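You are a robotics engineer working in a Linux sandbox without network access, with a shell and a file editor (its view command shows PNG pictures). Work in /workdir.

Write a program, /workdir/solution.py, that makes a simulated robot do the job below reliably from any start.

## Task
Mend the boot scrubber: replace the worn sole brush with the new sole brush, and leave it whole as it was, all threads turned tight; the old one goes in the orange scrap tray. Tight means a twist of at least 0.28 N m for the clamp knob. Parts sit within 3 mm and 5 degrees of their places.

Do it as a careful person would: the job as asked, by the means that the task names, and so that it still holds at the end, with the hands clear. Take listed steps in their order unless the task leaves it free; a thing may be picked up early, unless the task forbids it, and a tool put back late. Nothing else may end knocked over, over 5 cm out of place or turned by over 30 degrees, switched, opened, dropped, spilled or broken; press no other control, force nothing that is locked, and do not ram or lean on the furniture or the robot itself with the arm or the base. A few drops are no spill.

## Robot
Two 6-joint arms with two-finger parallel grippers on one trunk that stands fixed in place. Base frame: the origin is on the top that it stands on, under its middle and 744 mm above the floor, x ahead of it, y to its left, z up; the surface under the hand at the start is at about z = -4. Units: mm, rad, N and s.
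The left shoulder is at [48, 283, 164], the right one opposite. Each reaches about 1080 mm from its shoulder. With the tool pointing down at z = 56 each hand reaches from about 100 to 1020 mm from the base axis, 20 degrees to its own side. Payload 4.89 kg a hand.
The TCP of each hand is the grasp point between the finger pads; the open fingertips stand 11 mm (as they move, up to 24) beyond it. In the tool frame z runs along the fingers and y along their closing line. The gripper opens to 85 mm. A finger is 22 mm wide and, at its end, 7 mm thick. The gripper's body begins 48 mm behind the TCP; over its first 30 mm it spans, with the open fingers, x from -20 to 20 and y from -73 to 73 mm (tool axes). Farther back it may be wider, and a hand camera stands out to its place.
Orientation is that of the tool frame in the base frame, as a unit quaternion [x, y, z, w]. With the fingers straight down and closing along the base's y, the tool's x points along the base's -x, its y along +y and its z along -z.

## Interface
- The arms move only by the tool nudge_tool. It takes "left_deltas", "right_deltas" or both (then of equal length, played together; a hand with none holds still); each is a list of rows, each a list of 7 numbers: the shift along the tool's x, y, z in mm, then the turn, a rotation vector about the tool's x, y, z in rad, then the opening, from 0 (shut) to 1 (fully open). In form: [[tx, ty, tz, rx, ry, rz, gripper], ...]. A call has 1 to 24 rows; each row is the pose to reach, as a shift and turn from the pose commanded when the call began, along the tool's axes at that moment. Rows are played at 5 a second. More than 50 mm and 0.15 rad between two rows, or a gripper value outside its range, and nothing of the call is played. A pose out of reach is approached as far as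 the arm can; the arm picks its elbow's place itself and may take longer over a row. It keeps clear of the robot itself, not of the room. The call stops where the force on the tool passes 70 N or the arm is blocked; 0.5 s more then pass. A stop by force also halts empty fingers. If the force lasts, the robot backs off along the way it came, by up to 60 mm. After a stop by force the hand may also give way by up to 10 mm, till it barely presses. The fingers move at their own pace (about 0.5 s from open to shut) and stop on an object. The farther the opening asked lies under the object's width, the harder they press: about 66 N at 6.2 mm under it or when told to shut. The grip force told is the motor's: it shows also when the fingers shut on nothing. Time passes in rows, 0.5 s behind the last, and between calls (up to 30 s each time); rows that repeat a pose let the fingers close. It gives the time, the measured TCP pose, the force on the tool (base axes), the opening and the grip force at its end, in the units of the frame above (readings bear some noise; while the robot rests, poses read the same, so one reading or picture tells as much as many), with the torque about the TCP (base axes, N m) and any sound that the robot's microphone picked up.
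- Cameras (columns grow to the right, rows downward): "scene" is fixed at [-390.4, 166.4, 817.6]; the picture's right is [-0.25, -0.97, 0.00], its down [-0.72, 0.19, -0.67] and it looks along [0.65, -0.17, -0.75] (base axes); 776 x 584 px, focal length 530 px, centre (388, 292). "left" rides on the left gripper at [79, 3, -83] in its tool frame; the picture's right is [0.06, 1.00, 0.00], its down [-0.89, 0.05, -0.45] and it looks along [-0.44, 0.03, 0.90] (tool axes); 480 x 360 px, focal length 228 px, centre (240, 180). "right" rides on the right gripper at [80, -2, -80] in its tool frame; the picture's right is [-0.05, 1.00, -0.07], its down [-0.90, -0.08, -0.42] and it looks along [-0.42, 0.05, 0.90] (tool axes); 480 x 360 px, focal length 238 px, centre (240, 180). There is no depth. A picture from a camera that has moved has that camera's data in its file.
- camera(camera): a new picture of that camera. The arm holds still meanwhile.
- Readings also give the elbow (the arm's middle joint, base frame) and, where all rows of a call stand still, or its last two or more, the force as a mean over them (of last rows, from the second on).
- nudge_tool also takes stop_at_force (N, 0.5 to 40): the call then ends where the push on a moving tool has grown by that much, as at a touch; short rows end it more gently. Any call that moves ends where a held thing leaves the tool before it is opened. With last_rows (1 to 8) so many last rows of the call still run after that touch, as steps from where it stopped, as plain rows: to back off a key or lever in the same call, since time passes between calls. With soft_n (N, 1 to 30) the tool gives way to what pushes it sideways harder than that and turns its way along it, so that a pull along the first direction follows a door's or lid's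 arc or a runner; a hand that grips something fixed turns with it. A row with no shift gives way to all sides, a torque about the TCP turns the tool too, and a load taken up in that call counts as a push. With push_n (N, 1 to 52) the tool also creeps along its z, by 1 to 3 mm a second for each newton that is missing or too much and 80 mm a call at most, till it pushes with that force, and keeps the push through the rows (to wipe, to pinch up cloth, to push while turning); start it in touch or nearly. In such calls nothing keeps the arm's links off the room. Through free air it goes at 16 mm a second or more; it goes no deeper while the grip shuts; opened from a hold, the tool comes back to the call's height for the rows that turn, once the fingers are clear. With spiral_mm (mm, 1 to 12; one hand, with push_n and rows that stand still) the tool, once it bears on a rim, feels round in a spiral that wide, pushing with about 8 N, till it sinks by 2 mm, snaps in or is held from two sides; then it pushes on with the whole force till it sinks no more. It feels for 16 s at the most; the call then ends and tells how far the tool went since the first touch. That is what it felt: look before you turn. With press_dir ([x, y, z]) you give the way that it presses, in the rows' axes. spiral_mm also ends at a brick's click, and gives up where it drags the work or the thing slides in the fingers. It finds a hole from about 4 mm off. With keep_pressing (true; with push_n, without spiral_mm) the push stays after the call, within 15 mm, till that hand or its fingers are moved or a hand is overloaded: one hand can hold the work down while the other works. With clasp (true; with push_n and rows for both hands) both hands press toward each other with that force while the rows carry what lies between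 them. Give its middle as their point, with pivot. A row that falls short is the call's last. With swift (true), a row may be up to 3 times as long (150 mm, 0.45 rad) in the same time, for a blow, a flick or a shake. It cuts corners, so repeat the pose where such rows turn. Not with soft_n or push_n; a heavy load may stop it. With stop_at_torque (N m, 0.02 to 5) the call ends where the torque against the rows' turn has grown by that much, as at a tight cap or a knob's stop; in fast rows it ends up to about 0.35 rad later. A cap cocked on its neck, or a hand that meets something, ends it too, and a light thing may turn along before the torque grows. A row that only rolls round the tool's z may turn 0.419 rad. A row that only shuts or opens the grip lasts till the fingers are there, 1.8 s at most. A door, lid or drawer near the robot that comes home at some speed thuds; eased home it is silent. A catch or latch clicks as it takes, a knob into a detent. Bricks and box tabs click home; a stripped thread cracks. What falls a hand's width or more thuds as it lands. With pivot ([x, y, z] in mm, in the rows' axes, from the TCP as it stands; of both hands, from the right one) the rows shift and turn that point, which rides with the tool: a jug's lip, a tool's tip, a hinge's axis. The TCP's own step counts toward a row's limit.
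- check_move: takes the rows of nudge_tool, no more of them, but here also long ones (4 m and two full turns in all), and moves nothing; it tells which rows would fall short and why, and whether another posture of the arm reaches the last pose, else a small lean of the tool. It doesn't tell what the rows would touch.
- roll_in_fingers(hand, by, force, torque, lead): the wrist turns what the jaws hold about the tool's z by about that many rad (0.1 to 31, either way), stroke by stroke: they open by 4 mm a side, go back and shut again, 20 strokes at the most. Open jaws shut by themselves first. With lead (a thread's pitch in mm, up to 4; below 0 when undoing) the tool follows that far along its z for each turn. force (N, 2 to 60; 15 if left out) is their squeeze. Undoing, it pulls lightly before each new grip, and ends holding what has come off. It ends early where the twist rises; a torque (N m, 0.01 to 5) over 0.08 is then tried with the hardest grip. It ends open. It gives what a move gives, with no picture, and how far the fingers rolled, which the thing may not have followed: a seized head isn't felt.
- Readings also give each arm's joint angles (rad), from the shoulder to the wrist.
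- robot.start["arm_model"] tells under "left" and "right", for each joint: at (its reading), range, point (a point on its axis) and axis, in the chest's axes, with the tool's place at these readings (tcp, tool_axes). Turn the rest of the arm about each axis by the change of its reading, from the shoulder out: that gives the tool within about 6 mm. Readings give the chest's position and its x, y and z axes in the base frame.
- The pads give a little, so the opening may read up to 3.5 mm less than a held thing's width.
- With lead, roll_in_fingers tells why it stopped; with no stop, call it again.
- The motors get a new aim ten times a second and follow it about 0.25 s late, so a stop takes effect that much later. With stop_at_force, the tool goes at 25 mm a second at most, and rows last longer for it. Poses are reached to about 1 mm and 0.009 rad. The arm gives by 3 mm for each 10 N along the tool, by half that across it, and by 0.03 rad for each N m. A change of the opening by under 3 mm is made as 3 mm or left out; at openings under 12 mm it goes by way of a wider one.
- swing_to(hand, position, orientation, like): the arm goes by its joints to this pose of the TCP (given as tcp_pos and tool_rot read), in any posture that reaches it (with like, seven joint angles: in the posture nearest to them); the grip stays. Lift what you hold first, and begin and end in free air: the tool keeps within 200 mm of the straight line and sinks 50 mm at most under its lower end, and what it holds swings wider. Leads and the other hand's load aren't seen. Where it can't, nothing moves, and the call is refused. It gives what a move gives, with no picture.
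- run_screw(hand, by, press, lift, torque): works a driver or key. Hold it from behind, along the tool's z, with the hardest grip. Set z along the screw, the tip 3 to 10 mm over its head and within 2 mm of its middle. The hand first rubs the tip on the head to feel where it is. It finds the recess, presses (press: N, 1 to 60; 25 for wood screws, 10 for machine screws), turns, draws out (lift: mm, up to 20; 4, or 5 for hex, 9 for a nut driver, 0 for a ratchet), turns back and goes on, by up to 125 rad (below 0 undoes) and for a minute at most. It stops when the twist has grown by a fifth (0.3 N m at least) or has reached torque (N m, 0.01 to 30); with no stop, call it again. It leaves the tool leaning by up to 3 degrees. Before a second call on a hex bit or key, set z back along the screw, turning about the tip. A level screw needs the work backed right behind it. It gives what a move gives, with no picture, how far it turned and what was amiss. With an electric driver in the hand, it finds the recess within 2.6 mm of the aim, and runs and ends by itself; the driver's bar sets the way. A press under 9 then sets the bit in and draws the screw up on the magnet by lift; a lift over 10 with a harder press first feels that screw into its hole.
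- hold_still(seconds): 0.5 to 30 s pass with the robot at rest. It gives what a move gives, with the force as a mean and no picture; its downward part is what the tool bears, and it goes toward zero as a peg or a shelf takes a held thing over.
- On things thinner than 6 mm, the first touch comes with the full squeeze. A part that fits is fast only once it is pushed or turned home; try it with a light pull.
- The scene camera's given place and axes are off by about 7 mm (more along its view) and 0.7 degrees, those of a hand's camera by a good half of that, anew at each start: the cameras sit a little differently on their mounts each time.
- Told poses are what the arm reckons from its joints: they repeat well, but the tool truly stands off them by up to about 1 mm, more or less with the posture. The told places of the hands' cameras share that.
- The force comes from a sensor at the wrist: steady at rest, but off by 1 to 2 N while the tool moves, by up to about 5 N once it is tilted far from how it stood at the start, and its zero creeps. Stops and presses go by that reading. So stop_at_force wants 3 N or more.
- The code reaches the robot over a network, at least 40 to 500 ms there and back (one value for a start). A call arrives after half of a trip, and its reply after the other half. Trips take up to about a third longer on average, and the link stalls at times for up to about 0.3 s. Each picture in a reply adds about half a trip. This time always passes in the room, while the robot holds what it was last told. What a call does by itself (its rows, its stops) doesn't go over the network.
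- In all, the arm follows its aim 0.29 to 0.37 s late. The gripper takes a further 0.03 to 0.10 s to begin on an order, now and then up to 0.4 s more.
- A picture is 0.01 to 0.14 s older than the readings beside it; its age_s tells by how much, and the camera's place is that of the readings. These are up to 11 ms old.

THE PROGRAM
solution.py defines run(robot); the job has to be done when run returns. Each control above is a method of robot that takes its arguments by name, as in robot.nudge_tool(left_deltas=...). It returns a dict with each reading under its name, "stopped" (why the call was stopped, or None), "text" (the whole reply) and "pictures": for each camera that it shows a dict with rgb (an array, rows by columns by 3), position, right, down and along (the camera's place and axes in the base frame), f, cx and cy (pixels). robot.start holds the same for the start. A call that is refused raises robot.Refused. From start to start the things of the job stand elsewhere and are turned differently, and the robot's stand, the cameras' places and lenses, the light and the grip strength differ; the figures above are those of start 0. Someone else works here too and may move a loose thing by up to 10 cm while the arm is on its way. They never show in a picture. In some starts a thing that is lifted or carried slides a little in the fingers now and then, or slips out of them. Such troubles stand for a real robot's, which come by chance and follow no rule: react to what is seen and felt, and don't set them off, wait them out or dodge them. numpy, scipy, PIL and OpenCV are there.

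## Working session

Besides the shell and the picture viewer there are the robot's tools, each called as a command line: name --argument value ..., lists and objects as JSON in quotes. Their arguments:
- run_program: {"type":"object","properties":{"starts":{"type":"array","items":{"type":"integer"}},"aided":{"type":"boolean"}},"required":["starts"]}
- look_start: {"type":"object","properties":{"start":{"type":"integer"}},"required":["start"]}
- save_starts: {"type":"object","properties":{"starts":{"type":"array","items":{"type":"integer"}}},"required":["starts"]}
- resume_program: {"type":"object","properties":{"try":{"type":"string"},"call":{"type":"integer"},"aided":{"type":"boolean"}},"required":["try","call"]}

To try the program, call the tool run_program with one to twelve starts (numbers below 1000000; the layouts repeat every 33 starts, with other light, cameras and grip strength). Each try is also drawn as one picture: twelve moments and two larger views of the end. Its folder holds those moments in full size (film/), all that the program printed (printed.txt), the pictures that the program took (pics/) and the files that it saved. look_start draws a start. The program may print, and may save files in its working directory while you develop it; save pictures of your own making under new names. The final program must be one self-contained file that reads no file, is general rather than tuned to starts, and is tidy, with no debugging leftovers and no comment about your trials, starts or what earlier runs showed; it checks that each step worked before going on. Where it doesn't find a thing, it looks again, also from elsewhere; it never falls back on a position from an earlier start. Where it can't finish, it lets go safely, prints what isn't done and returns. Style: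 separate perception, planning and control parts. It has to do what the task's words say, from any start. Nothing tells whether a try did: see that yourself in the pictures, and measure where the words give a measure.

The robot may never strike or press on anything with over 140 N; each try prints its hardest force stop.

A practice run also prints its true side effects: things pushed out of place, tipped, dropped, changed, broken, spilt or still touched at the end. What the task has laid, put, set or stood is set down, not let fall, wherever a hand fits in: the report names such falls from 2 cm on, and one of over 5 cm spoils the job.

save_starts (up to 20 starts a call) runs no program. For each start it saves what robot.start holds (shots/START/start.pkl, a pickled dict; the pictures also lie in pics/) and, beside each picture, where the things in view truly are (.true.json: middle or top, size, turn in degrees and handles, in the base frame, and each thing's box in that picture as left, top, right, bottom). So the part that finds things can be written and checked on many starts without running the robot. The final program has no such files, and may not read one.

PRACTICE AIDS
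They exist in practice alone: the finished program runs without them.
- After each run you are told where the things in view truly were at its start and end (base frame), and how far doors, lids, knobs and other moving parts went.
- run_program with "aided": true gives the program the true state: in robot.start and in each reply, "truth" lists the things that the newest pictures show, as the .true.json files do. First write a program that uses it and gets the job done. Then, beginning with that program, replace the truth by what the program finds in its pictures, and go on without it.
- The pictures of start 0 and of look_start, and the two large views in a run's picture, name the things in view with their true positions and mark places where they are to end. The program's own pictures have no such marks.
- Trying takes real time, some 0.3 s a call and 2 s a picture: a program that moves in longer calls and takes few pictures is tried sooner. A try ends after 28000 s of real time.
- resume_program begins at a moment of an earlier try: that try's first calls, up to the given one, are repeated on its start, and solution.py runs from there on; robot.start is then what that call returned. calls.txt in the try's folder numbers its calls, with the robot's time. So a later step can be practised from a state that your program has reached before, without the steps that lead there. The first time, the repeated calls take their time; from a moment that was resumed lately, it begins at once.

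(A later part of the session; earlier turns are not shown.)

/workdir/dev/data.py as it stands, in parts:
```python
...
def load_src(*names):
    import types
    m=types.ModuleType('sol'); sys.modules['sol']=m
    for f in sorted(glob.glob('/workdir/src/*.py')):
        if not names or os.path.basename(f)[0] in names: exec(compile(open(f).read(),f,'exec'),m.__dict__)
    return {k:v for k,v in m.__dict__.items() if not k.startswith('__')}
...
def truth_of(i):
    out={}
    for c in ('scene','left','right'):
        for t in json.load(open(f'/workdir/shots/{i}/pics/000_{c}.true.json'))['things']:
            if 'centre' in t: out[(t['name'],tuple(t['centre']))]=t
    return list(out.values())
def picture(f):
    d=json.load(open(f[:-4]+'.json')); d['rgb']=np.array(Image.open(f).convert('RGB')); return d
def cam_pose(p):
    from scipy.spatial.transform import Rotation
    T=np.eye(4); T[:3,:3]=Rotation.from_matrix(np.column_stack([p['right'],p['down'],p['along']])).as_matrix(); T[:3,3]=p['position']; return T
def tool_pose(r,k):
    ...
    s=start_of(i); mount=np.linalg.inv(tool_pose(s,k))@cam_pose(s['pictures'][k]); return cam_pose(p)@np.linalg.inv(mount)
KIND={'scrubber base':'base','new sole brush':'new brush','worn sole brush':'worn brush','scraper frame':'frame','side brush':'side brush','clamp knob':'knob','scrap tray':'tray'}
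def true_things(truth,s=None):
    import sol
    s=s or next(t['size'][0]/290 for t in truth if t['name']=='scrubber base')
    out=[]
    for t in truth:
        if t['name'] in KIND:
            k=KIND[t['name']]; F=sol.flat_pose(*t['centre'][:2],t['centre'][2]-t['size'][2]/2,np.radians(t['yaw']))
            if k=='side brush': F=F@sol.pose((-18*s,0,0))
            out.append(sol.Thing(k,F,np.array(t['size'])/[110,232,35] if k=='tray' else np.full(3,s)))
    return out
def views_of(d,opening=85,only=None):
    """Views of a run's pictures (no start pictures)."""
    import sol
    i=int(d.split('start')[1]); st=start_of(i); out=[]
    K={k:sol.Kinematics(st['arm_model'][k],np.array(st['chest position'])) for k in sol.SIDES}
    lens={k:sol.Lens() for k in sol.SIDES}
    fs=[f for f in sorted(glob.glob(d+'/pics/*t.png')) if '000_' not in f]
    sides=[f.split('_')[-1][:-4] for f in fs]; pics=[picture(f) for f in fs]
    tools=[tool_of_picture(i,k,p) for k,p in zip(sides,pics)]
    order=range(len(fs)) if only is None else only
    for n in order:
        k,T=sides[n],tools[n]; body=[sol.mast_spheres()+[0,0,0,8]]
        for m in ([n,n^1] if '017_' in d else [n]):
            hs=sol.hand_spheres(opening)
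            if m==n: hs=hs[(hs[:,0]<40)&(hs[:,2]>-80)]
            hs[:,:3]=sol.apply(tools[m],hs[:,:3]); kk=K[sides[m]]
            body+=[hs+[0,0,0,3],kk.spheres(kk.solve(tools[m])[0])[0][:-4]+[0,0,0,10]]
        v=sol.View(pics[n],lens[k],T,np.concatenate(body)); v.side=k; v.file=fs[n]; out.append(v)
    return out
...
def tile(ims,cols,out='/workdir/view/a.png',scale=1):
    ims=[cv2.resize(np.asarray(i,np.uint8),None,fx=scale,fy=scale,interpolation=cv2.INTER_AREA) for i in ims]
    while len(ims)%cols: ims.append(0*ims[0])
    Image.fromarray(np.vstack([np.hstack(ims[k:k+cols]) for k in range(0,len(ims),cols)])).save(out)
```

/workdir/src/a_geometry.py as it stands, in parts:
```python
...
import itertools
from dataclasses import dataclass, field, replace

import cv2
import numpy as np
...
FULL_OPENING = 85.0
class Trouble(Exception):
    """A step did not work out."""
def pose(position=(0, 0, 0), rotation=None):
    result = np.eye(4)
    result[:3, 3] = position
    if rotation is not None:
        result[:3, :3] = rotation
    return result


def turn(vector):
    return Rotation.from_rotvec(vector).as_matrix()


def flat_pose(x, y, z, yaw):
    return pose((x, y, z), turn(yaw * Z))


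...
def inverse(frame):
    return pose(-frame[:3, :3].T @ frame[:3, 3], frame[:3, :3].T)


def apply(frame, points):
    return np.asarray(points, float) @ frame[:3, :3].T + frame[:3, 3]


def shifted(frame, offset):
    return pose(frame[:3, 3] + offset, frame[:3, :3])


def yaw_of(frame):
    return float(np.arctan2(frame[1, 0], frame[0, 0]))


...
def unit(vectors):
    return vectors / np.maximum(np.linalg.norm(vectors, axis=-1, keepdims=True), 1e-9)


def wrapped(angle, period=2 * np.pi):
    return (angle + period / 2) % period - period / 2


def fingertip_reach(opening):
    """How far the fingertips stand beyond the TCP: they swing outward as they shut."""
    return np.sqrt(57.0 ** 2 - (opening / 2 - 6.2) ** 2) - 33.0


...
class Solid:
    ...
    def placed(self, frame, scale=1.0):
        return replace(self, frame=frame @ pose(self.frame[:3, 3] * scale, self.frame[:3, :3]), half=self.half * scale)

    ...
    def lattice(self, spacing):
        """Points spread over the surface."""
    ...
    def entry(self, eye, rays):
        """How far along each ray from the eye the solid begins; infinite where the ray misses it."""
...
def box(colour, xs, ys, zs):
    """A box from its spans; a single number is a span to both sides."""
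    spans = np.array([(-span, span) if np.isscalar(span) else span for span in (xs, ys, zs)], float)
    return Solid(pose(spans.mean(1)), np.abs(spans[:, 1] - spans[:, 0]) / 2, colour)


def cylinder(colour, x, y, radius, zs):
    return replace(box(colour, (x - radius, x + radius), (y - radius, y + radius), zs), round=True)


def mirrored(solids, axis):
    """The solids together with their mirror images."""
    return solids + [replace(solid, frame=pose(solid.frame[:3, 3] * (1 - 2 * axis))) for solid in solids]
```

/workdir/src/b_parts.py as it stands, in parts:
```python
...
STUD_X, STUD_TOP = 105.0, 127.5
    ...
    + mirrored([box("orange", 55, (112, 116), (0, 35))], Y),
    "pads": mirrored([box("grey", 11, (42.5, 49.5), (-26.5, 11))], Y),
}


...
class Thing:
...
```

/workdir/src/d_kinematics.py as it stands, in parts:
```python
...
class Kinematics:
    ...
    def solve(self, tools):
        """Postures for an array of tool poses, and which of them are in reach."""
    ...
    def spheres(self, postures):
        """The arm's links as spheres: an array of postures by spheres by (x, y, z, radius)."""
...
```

View /workdir/view/a.png

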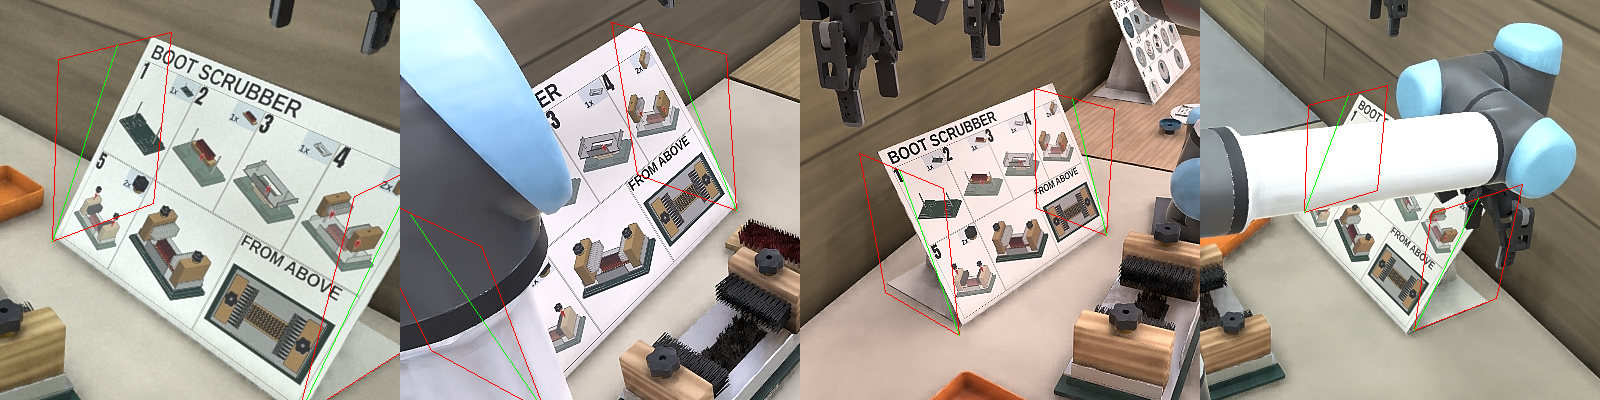

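```bash
cd /workdir; python3 - <<'E'
s=open('src/b_parts.py').read()
s=s.replace('''    "pads": mirrored([box("grey", 11, (42.5, 49.5), (-26.5, 11))], Y),
}
''','''    "leaflet": [box("steel", 210, (0, 2), (0, 306)).placed(pose(rotation=turn(-np.pi / 6 * X))),
                box("steel", 210, (0, 193), (0, 2))],
    "fingers": gripper_solids(FULL_OPENING),
}
''')
s='''def gripper_solids(opening):
    """The fingers, their links and the gripper's body, in the tool frame."""
    tip, half = fingertip_reach(opening), opening / 2
    return mirrored([box("black", 11, (half, half + 7.5), (tip - 37.5, tip)),
                     box("robot", 7, (half + 7, half + 13.5), (tip - 45, tip - 2)),
                     box("robot", 20, (half - 2, half + 21), (-80, tip - 37)),
                     box("robot", 14, (half + 20, half / 2 + 53), (-95, tip - 48)),
                     box("robot", 38, (0, 42), (-140, -58))], Y)


'''+s
open('src/b_parts.py','w').write(s)
E
cat > src/c_perception.py <<'E'
# =============================================================================
# Perception
# =============================================================================

# Each colour against the table's, as logarithms of brightness, red over green
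# and green over blue: first the usual values, then how widely they vary.
COLOURS = {
    "table": ((-0.05, 0.0, 0.0), (0.22, 0.018, 0.018)),
    "steel": ((0.05, -0.042, -0.105), (0.24, 0.025, 0.038)),
    "grey": ((-0.85, -0.05, -0.1), (0.3, 0.04, 0.055)),
    "black": ((-1.6, 0.0, -0.03), (0.4, 0.05, 0.06)),
    "worn": ((-0.9, 0.03, 0.03), (0.25, 0.035, 0.045)),
    "green": ((-0.95, -0.22, -0.03), (0.3, 0.055, 0.04)),
    "orange": ((-0.4, 0.5, 0.48), (0.27, 0.11, 0.15)),
    "red": ((-1.5, 0.52, 0.08), (0.45, 0.2, 0.12)),
    "wood": ((-0.22, 0.13, 0.21), (0.28, 0.045, 0.06)),
}
COLOUR_INDEX = {name: index for index, name in enumerate(COLOURS)}
COLOUR_INDEX.update(bristle=COLOUR_INDEX["black"], robot=COLOUR_INDEX["black"])
SHARPNESS = {"bristle": 0.03, "red": 0.03, "robot": 0.0}
TONES = np.array([[1 / 3, 1 / 3, 1 / 3], [1, -1, 0], [0, 1, -1]], np.float32)


def colour_shares(image, table_colour):
    """For every colour, how likely each pixel is to show it."""
    smooth = cv2.GaussianBlur(image, (0, 0), 0.9)
    logs, burnt = np.log(smooth / table_colour + 0.06).astype(np.float32), smooth > 249
    odds = []
    for usual, spread in COLOURS.values():
        excess = logs - np.linalg.solve(TONES, np.float32(usual))
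        excess = np.where(burnt, np.maximum.reduce(cv2.split(excess))[..., None], excess)
        misfit = cv2.transform(excess, TONES / np.float32(spread)[:, None])
        odds.append((1 + np.einsum("ijk,ijk->ij", misfit, misfit) / 6) ** -4.5 / np.float32(np.prod(spread)))
    odds = np.array(odds)
    return odds / (odds.sum(0) + 1.0)


def blocked(eye, rays, spheres, reach=np.inf):
    """Which of the rays from the eye meet one of the spheres within the reach."""
    offsets = spheres[:, :3] - eye
    room = (offsets ** 2).sum(1) - spheres[:, 3] ** 2
    along = rays @ offsets[room > 0].T
    return ((along > np.sqrt(room[room > 0])) & (along < np.asarray(reach)[..., None])).any(-1)


def cast(solids, eye, rays):
    """How far each ray gets, and the index of the solid that it meets (-1 for none)."""
    entries = np.array([np.full(rays.shape[:-1], 1e9)] + [solid.entry(eye, rays) for solid in solids])
    return entries.min(0), entries.argmin(0) - 1


@dataclass(eq=False)
class Lens:
    """What has been learnt about a hand camera: the table's colour in it, and its error of place."""
    table_colour: np.ndarray = field(default_factory=lambda: np.full(3, 200.0))
    error: np.ndarray = field(default_factory=lambda: np.zeros(6))

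    def learn_table(self, views):
        """Take the commonest bright tint on the ground before the robot for the table's."""
        ground = grid(np.arange(80, 480, 6), np.arange(-400, 400, 6), 0)
        pixels = np.concatenate([view.read(view.blurred, view.project(ground))[view.sees(ground)] for view in views])
        pixels = pixels[(pixels.min(1) > 100) & (pixels.max(1) < 250)]
        if len(pixels) < 100:
            raise Trouble("a hand camera does not show the table")
        tints = np.log(pixels) @ TONES[1:].T
        counts, *bins = np.histogram2d(*tints.T, bins=100, range=[(-0.5, 0.5)] * 2)
        peak = np.unravel_index(ndimage.gaussian_filter(counts, 1).argmax(), counts.shape)
        commonest = [edges[index] + 0.005 for edges, index in zip(bins, peak)]
        self.table_colour = np.median(pixels[np.linalg.norm(tints - commonest, axis=1) < 0.025], 0)

    def exposed(self, pixels):
        """The table's colour at the exposure that these pixels have."""
        offsets = np.log((pixels + 1) / self.table_colour) @ TONES[1:].T
        table = (np.linalg.norm(offsets, axis=1) < 0.025) & (pixels.max(1) > 125)
        if table.mean() < 0.03:
            return self.table_colour
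        return self.table_colour * np.percentile(pixels[table].mean(1), 55) / self.table_colour.mean()


class View:
    """One picture of a hand camera, with the robot's own body masked out."""

    def __init__(self, picture, lens, tool, opening, body):
        axes = np.column_stack([picture[name] for name in ("right", "down", "along")])
        self.told = pose(picture["position"], Rotation.from_matrix(axes).as_matrix())
        self.focal, self.centre = picture["f"], np.array([picture["cx"], picture["cy"]]) - 0.5
        self.lens, self.tool, self.opening = lens, tool, opening
        self.image = np.asarray(picture["rgb"], np.float32)
        self.blurred = cv2.blur(self.image, (5, 5))
        rows, columns = self.image.shape[:2]
        rays = self.rays(np.stack(np.meshgrid(np.arange(1, columns, 3), np.arange(1, rows, 3)), -1))
        gripper = [replace(solid, half=solid.half + 2).placed(tool) for solid in gripper_solids(opening)]
        clear = ~blocked(self.eye, rays, body) & (cast(gripper, self.eye, rays)[1] < 0)
        self.clear = np.pad(cv2.resize(np.float32(clear), (columns, rows))[2:-2, 2:-2] > 0.9, 2)

    @cached_property
    def shares(self):
        return colour_shares(self.image, self.lens.exposed(self.blurred[::3, ::3][self.clear[::3, ::3]]))

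    @property
    def camera(self):
        return self.told @ pose(self.lens.error[:3], turn(self.lens.error[3:]))

    @property
    def eye(self):
        return self.camera[:3, 3]

    def project(self, points):
        local = apply(inverse(self.camera), points)
        return self.centre + self.focal * local[..., :2] / np.maximum(local[..., 2:], 1e-3)

    def rays(self, pixels):
        flat = (pixels - self.centre) / self.focal
        return unit(np.concatenate([flat, np.ones_like(flat[..., :1])], -1)) @ self.camera[:3, :3].T

    def read(self, layers, pixels, index=None):
        """The values at the nearest pixels of a map, or of the indexed ones among several."""
        columns = np.clip(pixels[..., 0] + 0.5, 0, self.clear.shape[1] - 1).astype(int)
        rows = np.clip(pixels[..., 1] + 0.5, 0, self.clear.shape[0] - 1).astype(int)
        return layers[rows, columns] if index is None else layers[index, rows, columns]

    def sees(self, points, solids=()):
        """Which points are in the picture, hidden neither by the robot nor by the solids."""
        offsets = points - self.eye
        free = cast(solids, self.eye, unit(offsets))[0] > np.linalg.norm(offsets, axis=-1) - 0.6
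        return free & self.read(self.clear, self.project(points))


class Outline:
    """The places in a view where a thing's colour should give way to another."""

    def __init__(self, view, thing, others, spacing=5.0):
        self.view, self.masked = view, thing.kind != "fingers"
        eye, own = view.eye, thing.solids()
        solids = own + [solid for other in others for solid in other.solids()]
        stride = spacing * np.linalg.norm(thing.frame[:3, 3] - eye) / view.focal
        edges = [solid.edges(eye, stride) for solid in own]
        points, ways = (np.concatenate(part) for part in zip(*edges))
        source = np.repeat(np.arange(len(own)), [len(edge[0]) for edge in edges])
        pixels = view.project(points)
        normals = unit(view.project(points + ways) - pixels)[:, ::-1] * [1, -1]
        reach, met = cast(solids, eye, view.rays(pixels + np.reshape([0, -0.7, 0.7], (3, 1, 1)) * normals))
        colours = np.array([COLOUR_INDEX[solid.colour] for solid in solids] + [COLOUR_INDEX["table"]])
        sharpness = np.array([SHARPNESS.get(solid.colour, 1.0) for solid in own])[source]
        flipped = met[2] == source
        inner, outer = colours[source], colours[np.where(flipped, met[1], met[2])]
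        keep = (flipped != (met[1] == source)) & (inner != outer) & (sharpness > 0)
        keep &= reach[0] > np.linalg.norm(points - eye, axis=1) - 0.6
        self.points, self.normals = points[keep], np.where(flipped[:, None], -normals, normals)[keep]
        self.inner, self.outer, self.sharpness = inner[keep], outer[keep], sharpness[keep]

    def contrast(self, pixels, gap):
        """How well the colours to both sides of the pixels agree (up to 1), and where they can be seen."""
        view, inside, outside = self.view, pixels - gap * self.normals, pixels + gap * self.normals
        seen = view.read(view.clear, inside) & view.read(view.clear, outside) | (not self.masked)
        inner, outer = (view.read(view.shares, inside, colour) - view.read(view.shares, outside, colour)
                        for colour in (self.inner, self.outer))
        return (0.7 * inner - 0.3 * outer) * seen, seen

    def measure(self, reach):
        """How many pixels out along its normal each edge really lies, and how much that counts."""
        steps = np.arange(-reach - 2, reach + 2.1, 0.5)
        pixels = self.view.project(self.points) + steps[:, None, None] * self.normals
        along = self.normals[:, ::-1] * [1, -1]
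        profile = sum(cv2.remap(self.view.image, np.float32(pixels + k * along), None, cv2.INTER_LINEAR)
                      for k in (-1.5, 0, 1.5)) / 3
        slope = np.linalg.norm(ndimage.gaussian_filter1d(profile, 1.0, axis=0, order=1), axis=-1)
        contrast = np.maximum(self.contrast(pixels, 2.0)[0], 0)
        best = (contrast * np.sqrt(slope) * np.exp(-0.3 * (steps[:, None] / reach) ** 2))[4:-4].argmax(0) + 4
        window, each = best + np.arange(-3, 4)[:, None], np.arange(len(best))
        peak = np.maximum(slope[window, each] - 0.5 * slope[window, each].max(0), 1e-6)
        return (steps[window] * peak).sum(0) / peak.sum(0), np.clip(2.5 * contrast[best, each] - 0.25, 0, 1)


def support(views, thing, others):
    """The share of a thing's visible outline that the views bear out, and how many samples say so."""
    borne = seen = 0
    for view in views:
        outline = Outline(view, thing, others)
        if len(outline.points):
            visible = outline.contrast(view.project(outline.points), 2.0)[1] * np.maximum(outline.sharpness, 0.3)
            borne, seen = borne + outline.measure(2)[1] @ visible, seen + visible.sum()
    return borne / max(seen, 1), seen


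@dataclass
class Freedom:
    """How far some things may be off, together: in shift, turn and size, about a pivot."""
    things: list
    pivot: np.ndarray
    shift: tuple = (0, 0, 0)
    spin: tuple = (0, 0, 0)
    size: float = 0.0

    def __post_init__(self):
        self.spread = np.array([*self.shift, *self.spin, self.size], float)
        self.change = np.zeros(7)

    def motion(self, points):
        """How the points move for each of the seven ways, per unit of its spread."""
        axes, arms = self.pivot[:3, :3].T, points - self.pivot[:3, 3]
        return np.stack([*(axis + 0 * arms for axis in axes), *(np.cross(axis, arms) for axis in axes), arms], -1) * self.spread

    def move(self, step):
        self.change += step
        step = step * self.spread
        moved = self.pivot @ pose(step[:3], turn(step[3:6]))
        for thing in self.things:
            local = inverse(self.pivot) @ thing.frame
            thing.frame = moved @ shifted(local, local[:3, 3] * step[6])
            thing.scale = thing.scale * (1 + step[6])
        self.pivot = moved


LENS_SPREAD = np.array([2.5, 2.5, 4.0, 0.006, 0.006, 0.006])


def refine(views, freedoms, others=(), reaches=(8, 5, 3, 2, 2), calibrate=False):
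    """Move the things till their outlines lie on the edges in the views; if asked, correct the cameras too."""
    things = list(dict.fromkeys(thing for freedom in freedoms for thing in freedom.things))
    scenery = things + [other for other in others if other not in things]
    lenses = list(dict.fromkeys(view.lens for view in views)) if calibrate else []
    for reach in reaches:
        known = np.concatenate([freedom.change for freedom in freedoms] + [lens.error / LENS_SPREAD for lens in lenses])
        rows, offsets, weights = [np.zeros((0, len(known)))], [[]], [[]]
        for view in views:
            fingers = [Thing("fingers", view.tool)] * (calibrate and view.opening > FULL_OPENING - 1)
            for thing in things + fingers:
                outline = Outline(view, thing, [other for other in scenery if other is not thing])
                if not len(outline.points):
                    continue
                local = apply(inverse(view.camera), outline.points)
                inward = -(outline.normals * local[:, :2]).sum(1) / local[:, 2]
                in_camera = view.focal / local[:, 2:] * np.column_stack([outline.normals, inward])
                in_base = in_camera @ view.camera[:3, :3].T
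                rows.append(np.hstack(
                    [np.einsum("ni,nij->nj", in_base, f.motion(outline.points)) * (thing in f.things) for f in freedoms]
                    + [np.hstack([-in_camera, np.cross(in_camera, local)]) * LENS_SPREAD * (lens is view.lens) for lens in lenses]))
                offset, weight = outline.measure(reach)
                offsets.append(offset)
                weights.append(weight * outline.sharpness)
        rows, offsets, weights = np.concatenate(rows), np.concatenate(offsets), np.concatenate(weights)
        step = np.zeros(len(known))
        for tolerance in np.geomspace(reach, reach / 4, 6):
            trust = weights / (1 + ((offsets - rows @ step) / tolerance) ** 2)
            step = np.linalg.solve(rows.T * trust @ rows + np.eye(len(known)), rows.T @ (trust * offsets) - known)
        for index, freedom in enumerate(freedoms):
            freedom.move(step[7 * index:7 * index + 7])
        for lens, part in zip(lenses, step[7 * len(freedoms):].reshape(-1, 6)):
            lens.error = lens.error + part * LENS_SPREAD


E
python3 - <<'E'
s=open('/workdir/src/a_geometry.py').read()
s=s.replace('import dataclass, field, replace\n','import dataclass, field, replace\nfrom functools import cached_property\n')
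s=s.replace('def fingertip_reach','''def grid(xs, ys, z):
    return np.stack(np.meshgrid(xs, ys, [float(z)], indexing="ij"), -1)[:, :, 0]


def fingertip_reach''')
open('/workdir/src/a_geometry.py','w').write(s)
E
cat >> dev/data.py <<'E'
def overlay(v,things,k=2,others=(),fingers=True):
    import sol
    im=cv2.resize((v.image*(0.7+0.3*v.clear[...,None])).astype(np.uint8),None,fx=k,fy=k,interpolation=cv2.INTER_CUBIC)
    for t in list(things)+[sol.Thing('fingers',v.tool)]*(fingers and v.opening>84):
        o=sol.Outline(v,t,[x for x in list(things)+list(others) if x is not t])
        if not len(o.points): continue
        off,w=o.measure(3); px=v.project(o.points)
        for p,n,d,ww in zip(px,o.normals,off,w):
            if np.abs(p).max()>2000: continue
            a=tuple(np.round((p+0.5)*k-0.5).astype(int)); b=tuple(np.round((p+n*d+0.5)*k-0.5).astype(int))
            if ww>0.3: cv2.line(im,a,b,(0,255,255),1)
            cv2.circle(im,a,1,(255,0,255) if ww>0.3 else (0,80,255),-1)
    return im
E
cat > dev/t3.py <<'E'
from data import *
import time
globals().update(load_src())
np.set_printoptions(precision=3,suppress=True)
V=views_of('runs/003_start1'); V[0].lens.learn_table(V)
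T=[t for t in true_things(truth_of(1))]; S=[t for t in T if t.kind not in('tray','new brush')]; base=[t for t in T if t.kind=='base'][0]
for t in S:
    l=inverse(base.frame)@t.frame; s=base.scale[0]
    x=np.sign(l[0,3])*STUD_X*s*(abs(l[0,3])>50); z={'base':0,'worn brush':12,'frame':26.5,'side brush':29.5,'knob':110.5}[t.kind]*s
    t.frame=base.frame@pose((x,0,z),l[:3,:3])
t0=time.time()
F=[Freedom(S,base.frame,(5,5,5),(0,0,.05),.03)]+[Freedom([t],t.frame,(0,0,1.5),(0,0,.3)) for t in S if t.kind=='knob']+[Freedom([t],t.frame,(5,5,1),(0,0,.1)) for t in T if t not in S]
refine(V,F,T,calibrate=True); print(time.time()-t0,V[0].lens.error,base.frame[:3,3],np.degrees(yaw_of(base.frame)),base.scale[0]*290)
for t in T: print(t.kind,t.frame[:3,3],support(V,t,[o for o in T if o is not t]))
pickle.dump((V[0].lens.error,V[0].lens.table_colour,[(t.kind,t.frame,t.scale) for t in T]),open('view/fit1.pkl','wb'))
tile([overlay(V[i],T) for i in (1,2,3,5)],2)
E
python3 dev/t3.py
```

```text
Traceback (most recent call last):
  File "/workdir/dev/t3.py", line 5, in <module>
    V=views_of('runs/003_start1'); V[0].lens.learn_table(V)
  File "/workdir/dev/data.py", line 56, in views_of
    v=sol.View(pics[n],lens[k],T,np.concatenate(body)); v.side=k; v.file=fs[n]; out.append(v)
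TypeError: View.__init__() missing 1 required positional argument: 'body'
```

View /workdir/view/a.png

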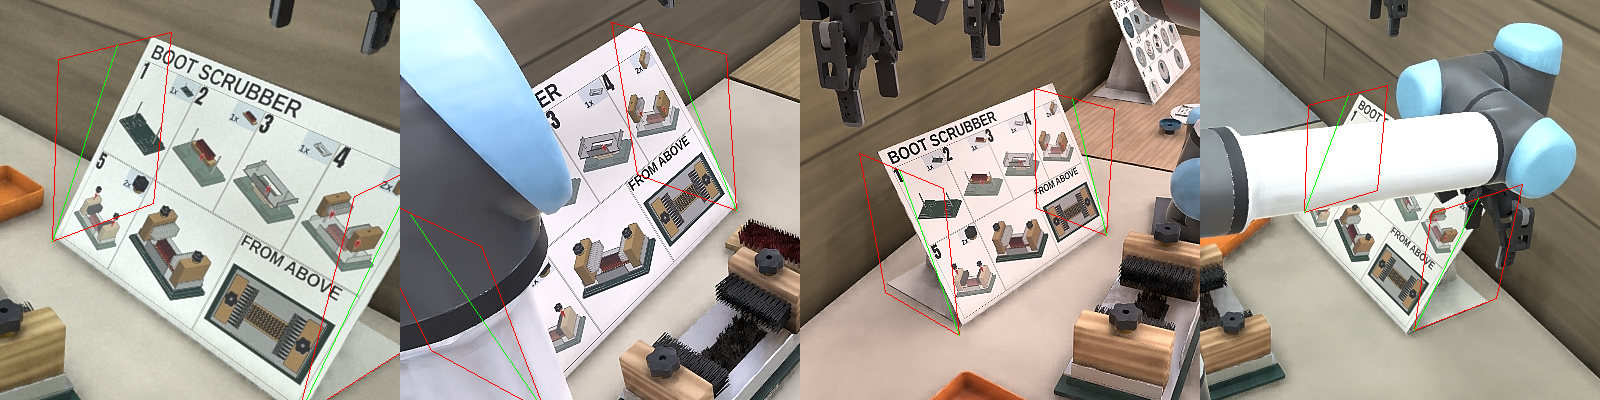

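```bash
cd /workdir; python3 - <<'E'
s=open('dev/data.py').read()
s=s.replace("if m==n: hs=hs[(hs[:,0]<40)&(hs[:,2]>-80)]","if m==n: hs=hs[:0]")
s=s.replace("sol.View(pics[n],lens[k],T,np.concatenate(body))","sol.View(pics[n],lens[k],T,opening,np.concatenate(body))")
open('dev/data.py','w').write(s)
E
python3 dev/t3.py
```

```text
3.739602565765381 [ 3.679 -0.327 -7.147 -0.002 -0.008  0.001] [283.182 -62.132  -5.196] -104.74666541191914 304.0030633404278
base [283.182 -62.132  -5.196] (np.float64(0.8185824729965232), np.float64(354.0))
new brush [ 319.761 -337.086   -4.169] (np.float64(0.9205263929549982), np.float64(113.39999999999998))
frame [283.182 -62.132  22.584] (np.float64(0.9279439174661449), np.float64(714.0))
side brush [311.2    44.313  25.729] (np.float64(0.8186981177478877), np.float64(288.2999999999999))
side brush [ 255.164 -168.576   25.729] (np.float64(0.8813427447191298), np.float64(374.79999999999995))
knob [311.202  44.314 111.909] (np.float64(0.669979191767542), np.float64(190.0))
knob [ 255.163 -168.571  112.119] (np.float64(0.6703245983673976), np.float64(312.0))
worn brush [283.182 -62.132   7.384] (np.float64(0.8631027982396593), np.float64(53.1))
tray [472.374 200.529  -5.734] (np.float64(0.9307464814566552), np.float64(188.0))
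```

View /workdir/view/a.png

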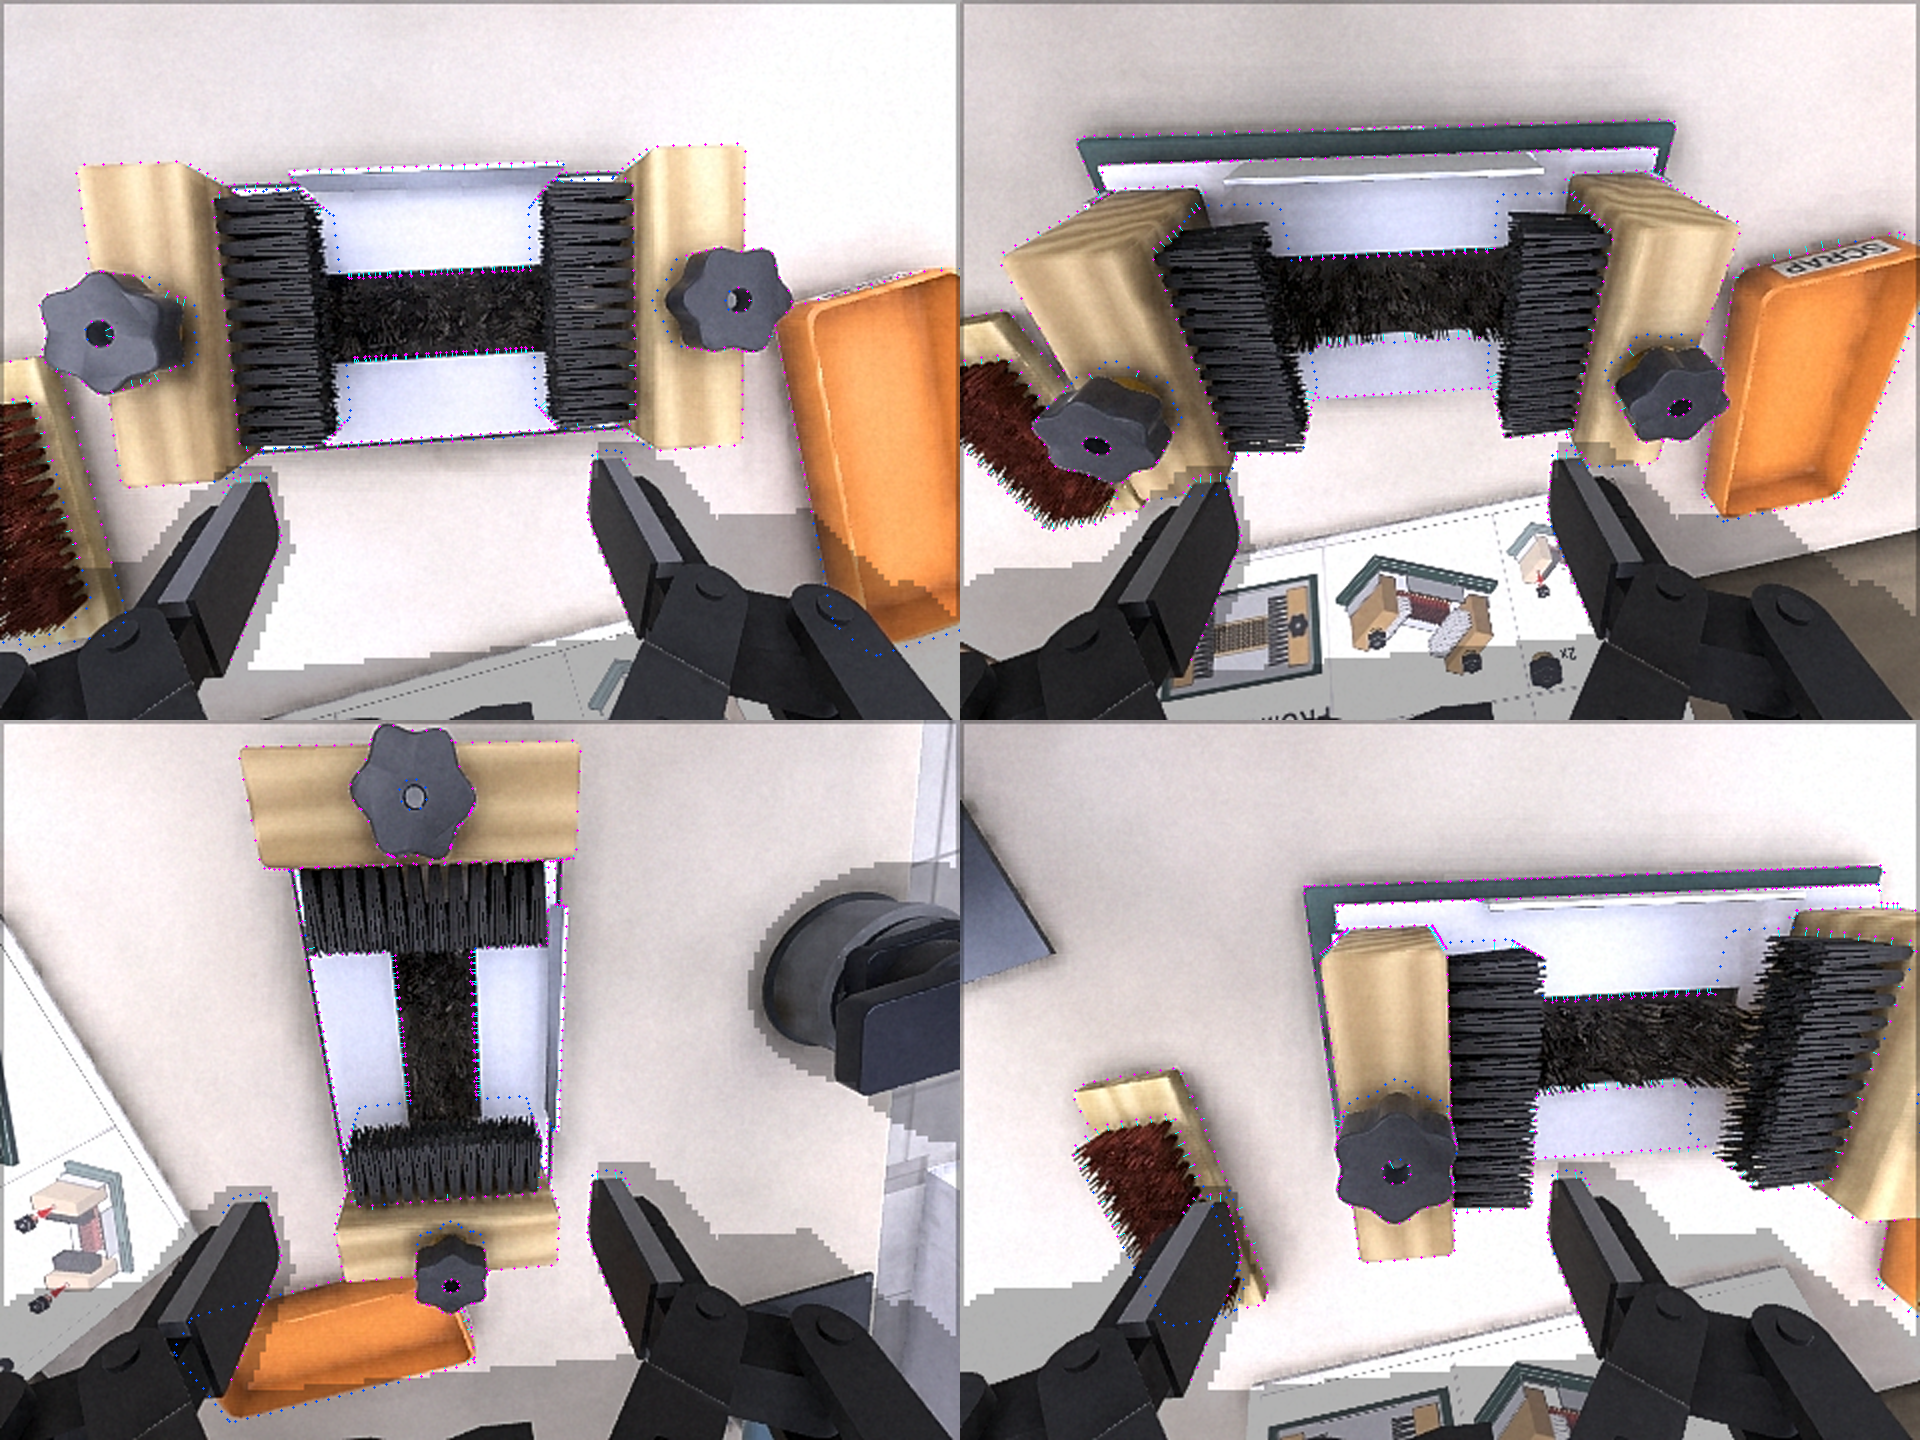

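```bash
cd /workdir; cat > src/b_parts.py <<'E'
def gripper_solids(opening):
    """The fingers, their links and the gripper's body, in the tool frame."""
    tip, half = fingertip_reach(opening), opening / 2
    return mirrored([box("black", 11, (half, half + 7.5), (tip - 39, tip - 2)),
                     box("robot", 7, (half + 7, half + 13.5), (tip - 45, tip - 5)),
                     box("robot", 19, (half - 1, half + 19), (-80, tip - 43)),
                     box("robot", 13, (half + 18, half / 2 + 51), (-95, tip - 52)),
                     box("robot", 33, (0, 42), (-140, -66))], Y)


# The things at their nominal size, each with its origin at its foot.
STUD_X, STUD_TOP = 105.0, 127.5
POCKET_FLOOR, FRAME_SEAT, BLOCK_SEAT, KNOB_SEAT = 12.0, 26.5, 29.5, 109.5
SHAPES = {
    "base": [box("green", 145, 78, (0, POCKET_FLOOR))] + mirrored(
        mirrored([box("green", (50, 86), (27, 62), (POCKET_FLOOR, FRAME_SEAT))], Y)
        + [box("green", (86, 122), 62, (POCKET_FLOOR, FRAME_SEAT)),
           cylinder("steel", STUD_X, 0, 4, (FRAME_SEAT, STUD_TOP))], X),
    "worn brush": [box("worn", 85, 26, (0, 14)), box("bristle", 64, 21, (14, 36))],
    "new brush": [box("wood", 85, 26, (0, 14)), box("red", 64, 20, (14, 38))],
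    "frame": [box("steel", 65, (-70, -67), (3, 34))] + mirrored([box("steel", 68, (24, 70), (0, 3))], Y) + mirrored(
        [box("steel", (68, 128), 70, (0, 3)), box("steel", (125, 128), 62, (3, 15)),
         cylinder("black", STUD_X, 0, 5.5, (-0.05, 3.05))], X),
    "side brush": [box("wood", 19, 60, (0, 80)), box("bristle", (19, 54), 53, (24, 63)),
                   cylinder("black", 0, 0, 5, (-0.05, 80.05))],
    "knob": [cylinder("grey", 0, 0, 16.5, (8, 24)), cylinder("brass", 0, 0, 13, (0, 8)),
             cylinder("black", 0, 0, 4.3, (-0.05, 24.05))]
    + [cylinder("grey", 14 * np.cos(angle), 14 * np.sin(angle), 5.5, (8, 24)) for angle in np.arange(6) * np.pi / 3],
    "tray": [box("orange", 49, 110, (0, 4))] + mirrored([box("orange", (49, 55), 116, (25, 35))], X)
    + mirrored([box("orange", 55, (110, 116), (25, 35))], Y)
    + mirrored([box("orange", (47, 50), 111, (0, 25))], X) + mirrored([box("orange", 50, (108, 111), (0, 25))], Y),
    "leaflet": [box("steel", 210, (0, 2), (0, 306)).placed(pose(rotation=turn(-np.pi / 6 * X))),
                box("steel", 210, (0, 193), (0, 2))],
    "fingers": gripper_solids(FULL_OPENING),
}

# What sits where on the base, from the bottom up.
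SEATS = [("worn brush", flat_pose(0, 0, POCKET_FLOOR, 0)), ("frame", flat_pose(0, 0, FRAME_SEAT, 0)),
         ("side brush", flat_pose(-STUD_X, 0, BLOCK_SEAT, 0)), ("side brush", flat_pose(STUD_X, 0, BLOCK_SEAT, np.pi)),
         ("knob", flat_pose(-STUD_X, 0, KNOB_SEAT, 0)), ("knob", flat_pose(STUD_X, 0, KNOB_SEAT, 0))]
SHAPES["scrubber"] = SHAPES["base"][:1] + [solid.placed(seat) for kind, seat in SEATS for solid in SHAPES[kind]
                                           if solid.half[:2].max() > 15]


@dataclass(eq=False)
class Thing:
    kind: str
    frame: np.ndarray
    scale: float = 1.0

    def solids(self):
        return [solid.placed(self.frame, self.scale) for solid in SHAPES[self.kind]]

    def points(self, spacing):
        return np.concatenate([solid.lattice(spacing) for solid in self.solids()])

    @property
    def middle(self):
        corners = self.at(np.eye(4)).points(1e3)
        return apply(self.frame, (corners.min(0) + corners.max(0)) / 2)

    def at(self, frame):
        return replace(self, frame=frame)

    def turned(self, yaw):
        """The thing turned about the vertical through its middle."""
        return self.at(flat_pose(*self.middle, yaw) @ shifted(self.frame, -self.middle))

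    def laid(self, spot, rotation):
        """The thing with these axes, resting on the spot."""
        loose = self.at(pose(rotation=rotation))
        return self.at(pose(spot - np.append(loose.middle[:2], loose.points(1e3)[:, 2].min()), rotation))


E
cat > src/c_search.py <<'E'
def sweep(views, thing, others, radius, step, yaws):
    """The best match among the thing's poses within the radius and at these turns, with its score."""
    steps = np.arange(-(radius // step), radius // step + 1) * step
    shifts = grid(steps, steps, 0).reshape(-1, 1, 3)
    best = (-np.inf, thing)
    for yaw in yaws:
        guess, scores = thing.turned(yaw), np.zeros(len(shifts))
        for view in views:
            outline = Outline(view, guess, others, spacing=7)
            gap = max(2.0, 0.9 * step * view.focal / np.linalg.norm(guess.frame[:3, 3] - view.eye))
            contrast, seen = outline.contrast(view.project(outline.points + shifts), gap)
            scores += (contrast - 0.15 * seen).sum(1)
        scores = ndimage.gaussian_filter(scores.reshape(len(steps), -1), 0.6, mode="nearest").ravel()
        if scores.max() > best[0]:
            best = (scores.max(), guess.at(shifted(guess.frame, shifts[scores.argmax(), 0])))
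    return best


class Ground:
    """A map of the table: where it is bare, and how far it reaches."""
    CELL = 5.0

    def __init__(self, views, height):
        self.height = height
        self.points = grid(np.arange(-350, 1000, self.CELL), np.arange(-950, 950, self.CELL), height)
        self.seen = np.zeros(self.points.shape[:2], bool)
        self.plain = np.zeros_like(self.seen)
        self.add(views)

    def add(self, views):
        for view in views:
            table = (view.shares[COLOUR_INDEX["table"]] > 0.7) & (view.blurred.min(-1) < 248) & view.clear
            self.plain |= view.read(ndimage.binary_erosion(table), view.project(self.points))
        patches, count = ndimage.label(ndimage.binary_opening(self.plain, iterations=2))
        ahead = (np.abs(self.points[..., 0] - 300) < 200) & (np.abs(self.points[..., 1]) < 350)
        self.bare = np.isin(patches, np.flatnonzero(np.bincount(patches[ahead], minlength=count + 1)[1:] > 100) + 1)
        if not self.bare.any():
            raise Trouble("the table was not found")
        hull = cv2.convexHull(np.argwhere(self.bare)[:, ::-1].astype(np.int32))
        self.top = cv2.fillConvexPoly(np.zeros(self.bare.shape, np.uint8), hull, 1) > 0
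        self.corners = self.points[hull[:, 0, 1], hull[:, 0, 0]]
        self.room = ndimage.distance_transform_edt(self.bare) * self.CELL
        self.inland = ndimage.distance_transform_edt(self.top) * self.CELL

    def read(self, layer, points):
        cells = np.rint((points[..., :2] - self.points[0, 0, :2]) / self.CELL).astype(int)
        cells = np.clip(cells, 0, np.array(layer.shape) - 1)
        return layer[cells[..., 0], cells[..., 1]]

    def spots_coloured(self, views, colours, height, width, others):
        """Places on the table, best first, over which these colours show and no known thing explains them."""
        points = self.points[::2, ::2] + height * Z
        solids = [replace(solid, half=solid.half + 4) for other in others for solid in other.solids()]
        inside = ndimage.binary_dilation(self.top[::2, ::2], iterations=6)
        shares, count = np.zeros((len(colours), *inside.shape)), np.full(inside.shape, 0.3)
        for view in views:
            valid = inside & view.sees(points)
            valid[valid] = cast(solids, view.eye, unit(points[valid] - view.eye))[1] < 0
            shares += [valid * view.read(view.shares, view.project(points), COLOUR_INDEX[colour]) for colour in colours]
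            count += valid
        heat = ndimage.gaussian_filter(shares / count, (0, *[width / (2 * self.CELL)] * 2)).prod(0) ** (1 / len(colours))
        peaks = (heat == ndimage.maximum_filter(heat, 7)) & (heat > max(0.01, 0.25 * heat.max()))
        return (points - height * Z)[peaks][np.argsort(-heat[peaks])]


@dataclass
class Looks:
    """How to tell a kind of thing from afar."""
    colours: tuple
    height: float
    width: float
    period: float
    turns: int


LOOKS = {
    "leaflet": Looks(("steel", "steel", "green"), 130, 70, 2 * np.pi, 48),
    "scrubber": Looks(("black", "steel", "wood"), 60, 50, 2 * np.pi, 36),
    "tray": Looks(("orange",), 20, 40, np.pi, 18),
    "new brush": Looks(("red",), 25, 25, np.pi, 18),
    "worn brush": Looks(("black", "worn"), 20, 25, np.pi, 18),
    "frame": Looks(("steel",), 3, 50, 2 * np.pi, 36),
    "side brush": Looks(("wood",), 40, 25, 2 * np.pi, 30),
    "knob": Looks(("grey",), 18, 12, np.pi / 3, 4),
}


def discover(views, thing, others, ground, size=0.0):
    """Find an upright thing anywhere on the table."""
    looks, best = LOOKS[thing.kind], (0, None)
    for spot in ground.spots_coloured(views, looks.colours, looks.height, looks.width, others)[:3]:
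        yaws = np.arange(looks.turns) * looks.period / looks.turns
        if thing.kind in ("leaflet", "scrubber"):
            yaws = yaws[np.sin(yaws - np.arctan2(spot[1], spot[0])) < 0]
        guess = sweep(views, thing.laid(spot, np.eye(3)), others, 30 + 1.5 * looks.width, 3 + looks.width / 8, yaws)[1]
        refine(views, [Freedom([guess], guess.frame, (20, 20, 2), (0, 0, 0.2), size)], others, (10, 7, 5, 3, 3))
        share, count = support(views, guess, others)
        print('   ',thing.kind,spot,round(share,2),round(count))
        if share > 0.4 and share * count > max(best[0], 12):
            best = (share * count, guess)
    return best[1]


E
sed -i "s/np.array(t\['size'\])\/\[110,232,35\] if k=='tray' else np.full(3,s)/t['size'][1]\/232 if k=='tray' else s/" dev/data.py
cat > dev/t4.py <<'E'
from data import *
import time
globals().update(load_src())
np.set_printoptions(precision=1,suppress=True)
ims=[];gs=[]
for s in map(int,sys.argv[1:]):
    t0=time.time(); V=views_of(f'runs/017_start{s}',only=[0,1,4,5])
    for k in (0,1): V[k].lens.learn_table(V[k::2])
    G=Ground(V,-5); found=[]; tr=truth_of(s); TT={t.kind:t for t in true_things(tr)}; TT['scrubber']=TT['base']
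    L=[t for t in tr if t['name']=='scrubber leaflet'][0]; TT['leaflet']=Thing('leaflet',flat_pose(*L['centre'][:2],L['foot_top_z'][0],np.radians(L['yaw']))@pose((0,-L['size'][1]/2,0)),L['size'][0]/420)
    print('start',s)
    for kind in ('leaflet','scrubber','tray','new brush'):
        t=discover(V,Thing(kind,np.eye(4)),found,G,0.05)
        if t is None: print('  NOT FOUND',kind); continue
        found.append(t)
        if kind in TT: print('  ',kind,t.frame[:3,3]-TT[kind].frame[:3,3],round(np.degrees(wrapped(yaw_of(t.frame)-yaw_of(TT[kind].frame),LOOKS[kind].period)),1),round(t.scale/TT[kind].scale,3),round(time.time()-t0,1))
    g=np.stack([G.top*100+G.bare*155,G.plain*200,G.bare*200],-1).astype(np.uint8)
    for t in found:
        c=np.rint((t.points(5)[:,:2]-G.points[0,0,:2])/5).astype(int); g[c[:,0],c[:,1]]=(0,90,255)
    gs.append(g[::-1,::-1])
tile(gs,4)
E
python3 dev/t4.py 0 2 3 4 5 6 12 19 20 24 25 29 > view/o.txt; grep -v '^    ' view/o.txt;  grep '^    ' view/o.txt | awk '{printf "%s %s %s; ", $1,$(NF-1),$NF}'
```

```text
start 0
   leaflet [ 1.7  0.6 -0.6] 0.0 1.005 1.1
   scrubber [ 1.5  0.1 -2.8] 0.0 1.002 4.4
   new brush [ 3.1  0.1 -0.9] 0.6 0.99 5.7
start 2
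   leaflet [141.5 263.8  -3. ] -91.3 0.937 1.0
   scrubber [-2.1 -0.7 -1.9] 0.0 0.998 5.2
   new brush [-1.8 -0.1 -3.9] 0.2 0.997 6.5
start 3
   leaflet [-1.   1.6 -1.3] -0.1 0.996 1.5
   scrubber [-1.9 -0.9 -0.6] -0.2 0.997 5.8
   tray [-0.2  0.4 -2.8] 0.2 0.964 6.7
  NOT FOUND new brush
start 4
   leaflet [ 4.2  1.2 -3.5] -0.5 1.01 0.9
   scrubber [ 1.6  1.3 -3.3] 0.0 1.001 4.9
   new brush [-5.4 -0.2 -2. ] -0.0 0.967 6.1
start 5
   leaflet [-0.9  3.8 -2.8] -0.5 0.992 1.4
   scrubber [ 0.9  2.4 -7.4] -0.1 0.994 4.3
   new brush [ 5.1  5.5 -0.4] -0.4 0.958 5.6
start 6
   leaflet [ 3.2  0.1 -4.5] 0.3 1.024 1.5
   scrubber [-1.3  0.3 -2.5] 0.2 1.015 5.5
   new brush [-1.4 -3.6 -2.5] 0.7 0.98 6.7
start 12
   leaflet [ 2.2 -2.3 -1.5] -0.4 0.989 1.3
   scrubber [ 2.7 -3.6 -3.6] 0.5 0.994 5.5
   new brush [ 2.  -0.7 -3.6] 0.4 0.992 6.8
start 19
   leaflet [ 1.4  1.  -2. ] -0.4 1.005 1.6
   scrubber [ 0.1  0.8 -4.4] -0.0 1.001 5.7
   new brush [ 1.3 -0.1 -0.8] 0.4 0.974 7.1
start 20
   leaflet [-2.3 -2.8  0.4] 0.2 1.004 1.9
   scrubber [-2.1 -2.1  2.2] 0.4 0.997 4.9
   tray [ 2.1 -1.5 -5.6] -0.0 1.025 5.7
   new brush [-2.9 -3.1 -5.5] 0.5 0.994 6.1
start 24
   leaflet [ 2.8 -3.3  0. ] 0.1 1.003 1.8
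   scrubber [ 0.4 -3.3 -3.3] 0.4 1.008 4.6
   tray [ 2.3 -1.9 -3.5] 0.1 0.989 5.3
   new brush [ 1.8 -2.8 -0.8] 0.8 0.98 5.7
start 25
   leaflet [-5.4 -0.4 -0.8] -0.7 0.997 0.9
   scrubber [-3.8  0.1 -5. ] 0.1 1.004 3.7
   tray [-4.9  3.1 -6. ] -0.5 0.996 4.5
   new brush [-2.9 -1.  -3.5] 0.1 1.004 4.9
start 29
   leaflet [ 0.7 -1.7 -4.5] -0.5 1.021 1.7
   scrubber [-4.4 -1.3 -6.1] 0.4 1.011 5.4
   tray [ -3.5   1.  -10.7] 0.3 0.917 6.2
   new brush [-1.9 -3.8 -3.8] 0.3 1.003 6.8
leaflet 0.82 339; scrubber 0.9 927; scrubber 0.9 927; tray 0.99 91; new 0.95 145; leaflet 0.59 254; scrubber 0.84 989; scrubber 0.84 989; scrubber 0.2 141; tray 0.98 162; new 0.95 159; leaflet 0.97 295; leaflet 0.67 76; scrubber 0.9 820; scrubber 0.9 820; scrubber 0.08 54; tray 0.99 223; new 0.97 11; new 0.3 28; new 0.5 22; leaflet 0.99 270; scrubber 0.77 789; scrubber 0.77 789; scrubber 0.22 78; tray 1.0 132; new 0.96 139; leaflet 0.94 214; leaflet 0.6 77; scrubber 0.76 770; scrubber 0.76 770; tray 0.76 189; new 0.96 142; leaflet 0.99 193; leaflet 0.27 245; scrubber 0.8 775; scrubber 0.8 775; scrubber 0.08 66; tray 0.97 273; new 0.96 93; leaflet 0.98 305; leaflet 0.83 64; scrubber 0.83 808; scrubber 0.83 808; scrubber 0.03 110; tray 0.92 154; new 0.97 76; leaflet 0.98 279; leaflet 0.44 287; scrubber 0.88 800; scrubber 0.88 800; scrubber 0.16 110; tray 1.0 156; new 0.97 115; leaflet 0.85 205; leaflet 0.63 76; leaflet 0.28 322; scrubber 0.89 746; scrubber 0.89 746; tray 0.96 212; new 0.93 81; leaflet 0.99 258; leaflet 0.68 74; leaflet 0.27 245; scrubber 0.86 838; scrubber 0.86 838; tray 0.99 237; new 0.99 95; leaflet 0.99 334; scrubber 0.92 807; scrubber 0.92 807; tray 0.99 100; new 0.98 110; leaflet 0.82 257; leaflet 0.76 55; leaflet 0.5 355; scrubber 0.9 889; scrubber 0.9 889; scrubber 0.09 68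; tray 0.82 223; new 0.98 167; new 0.22 29; 
```

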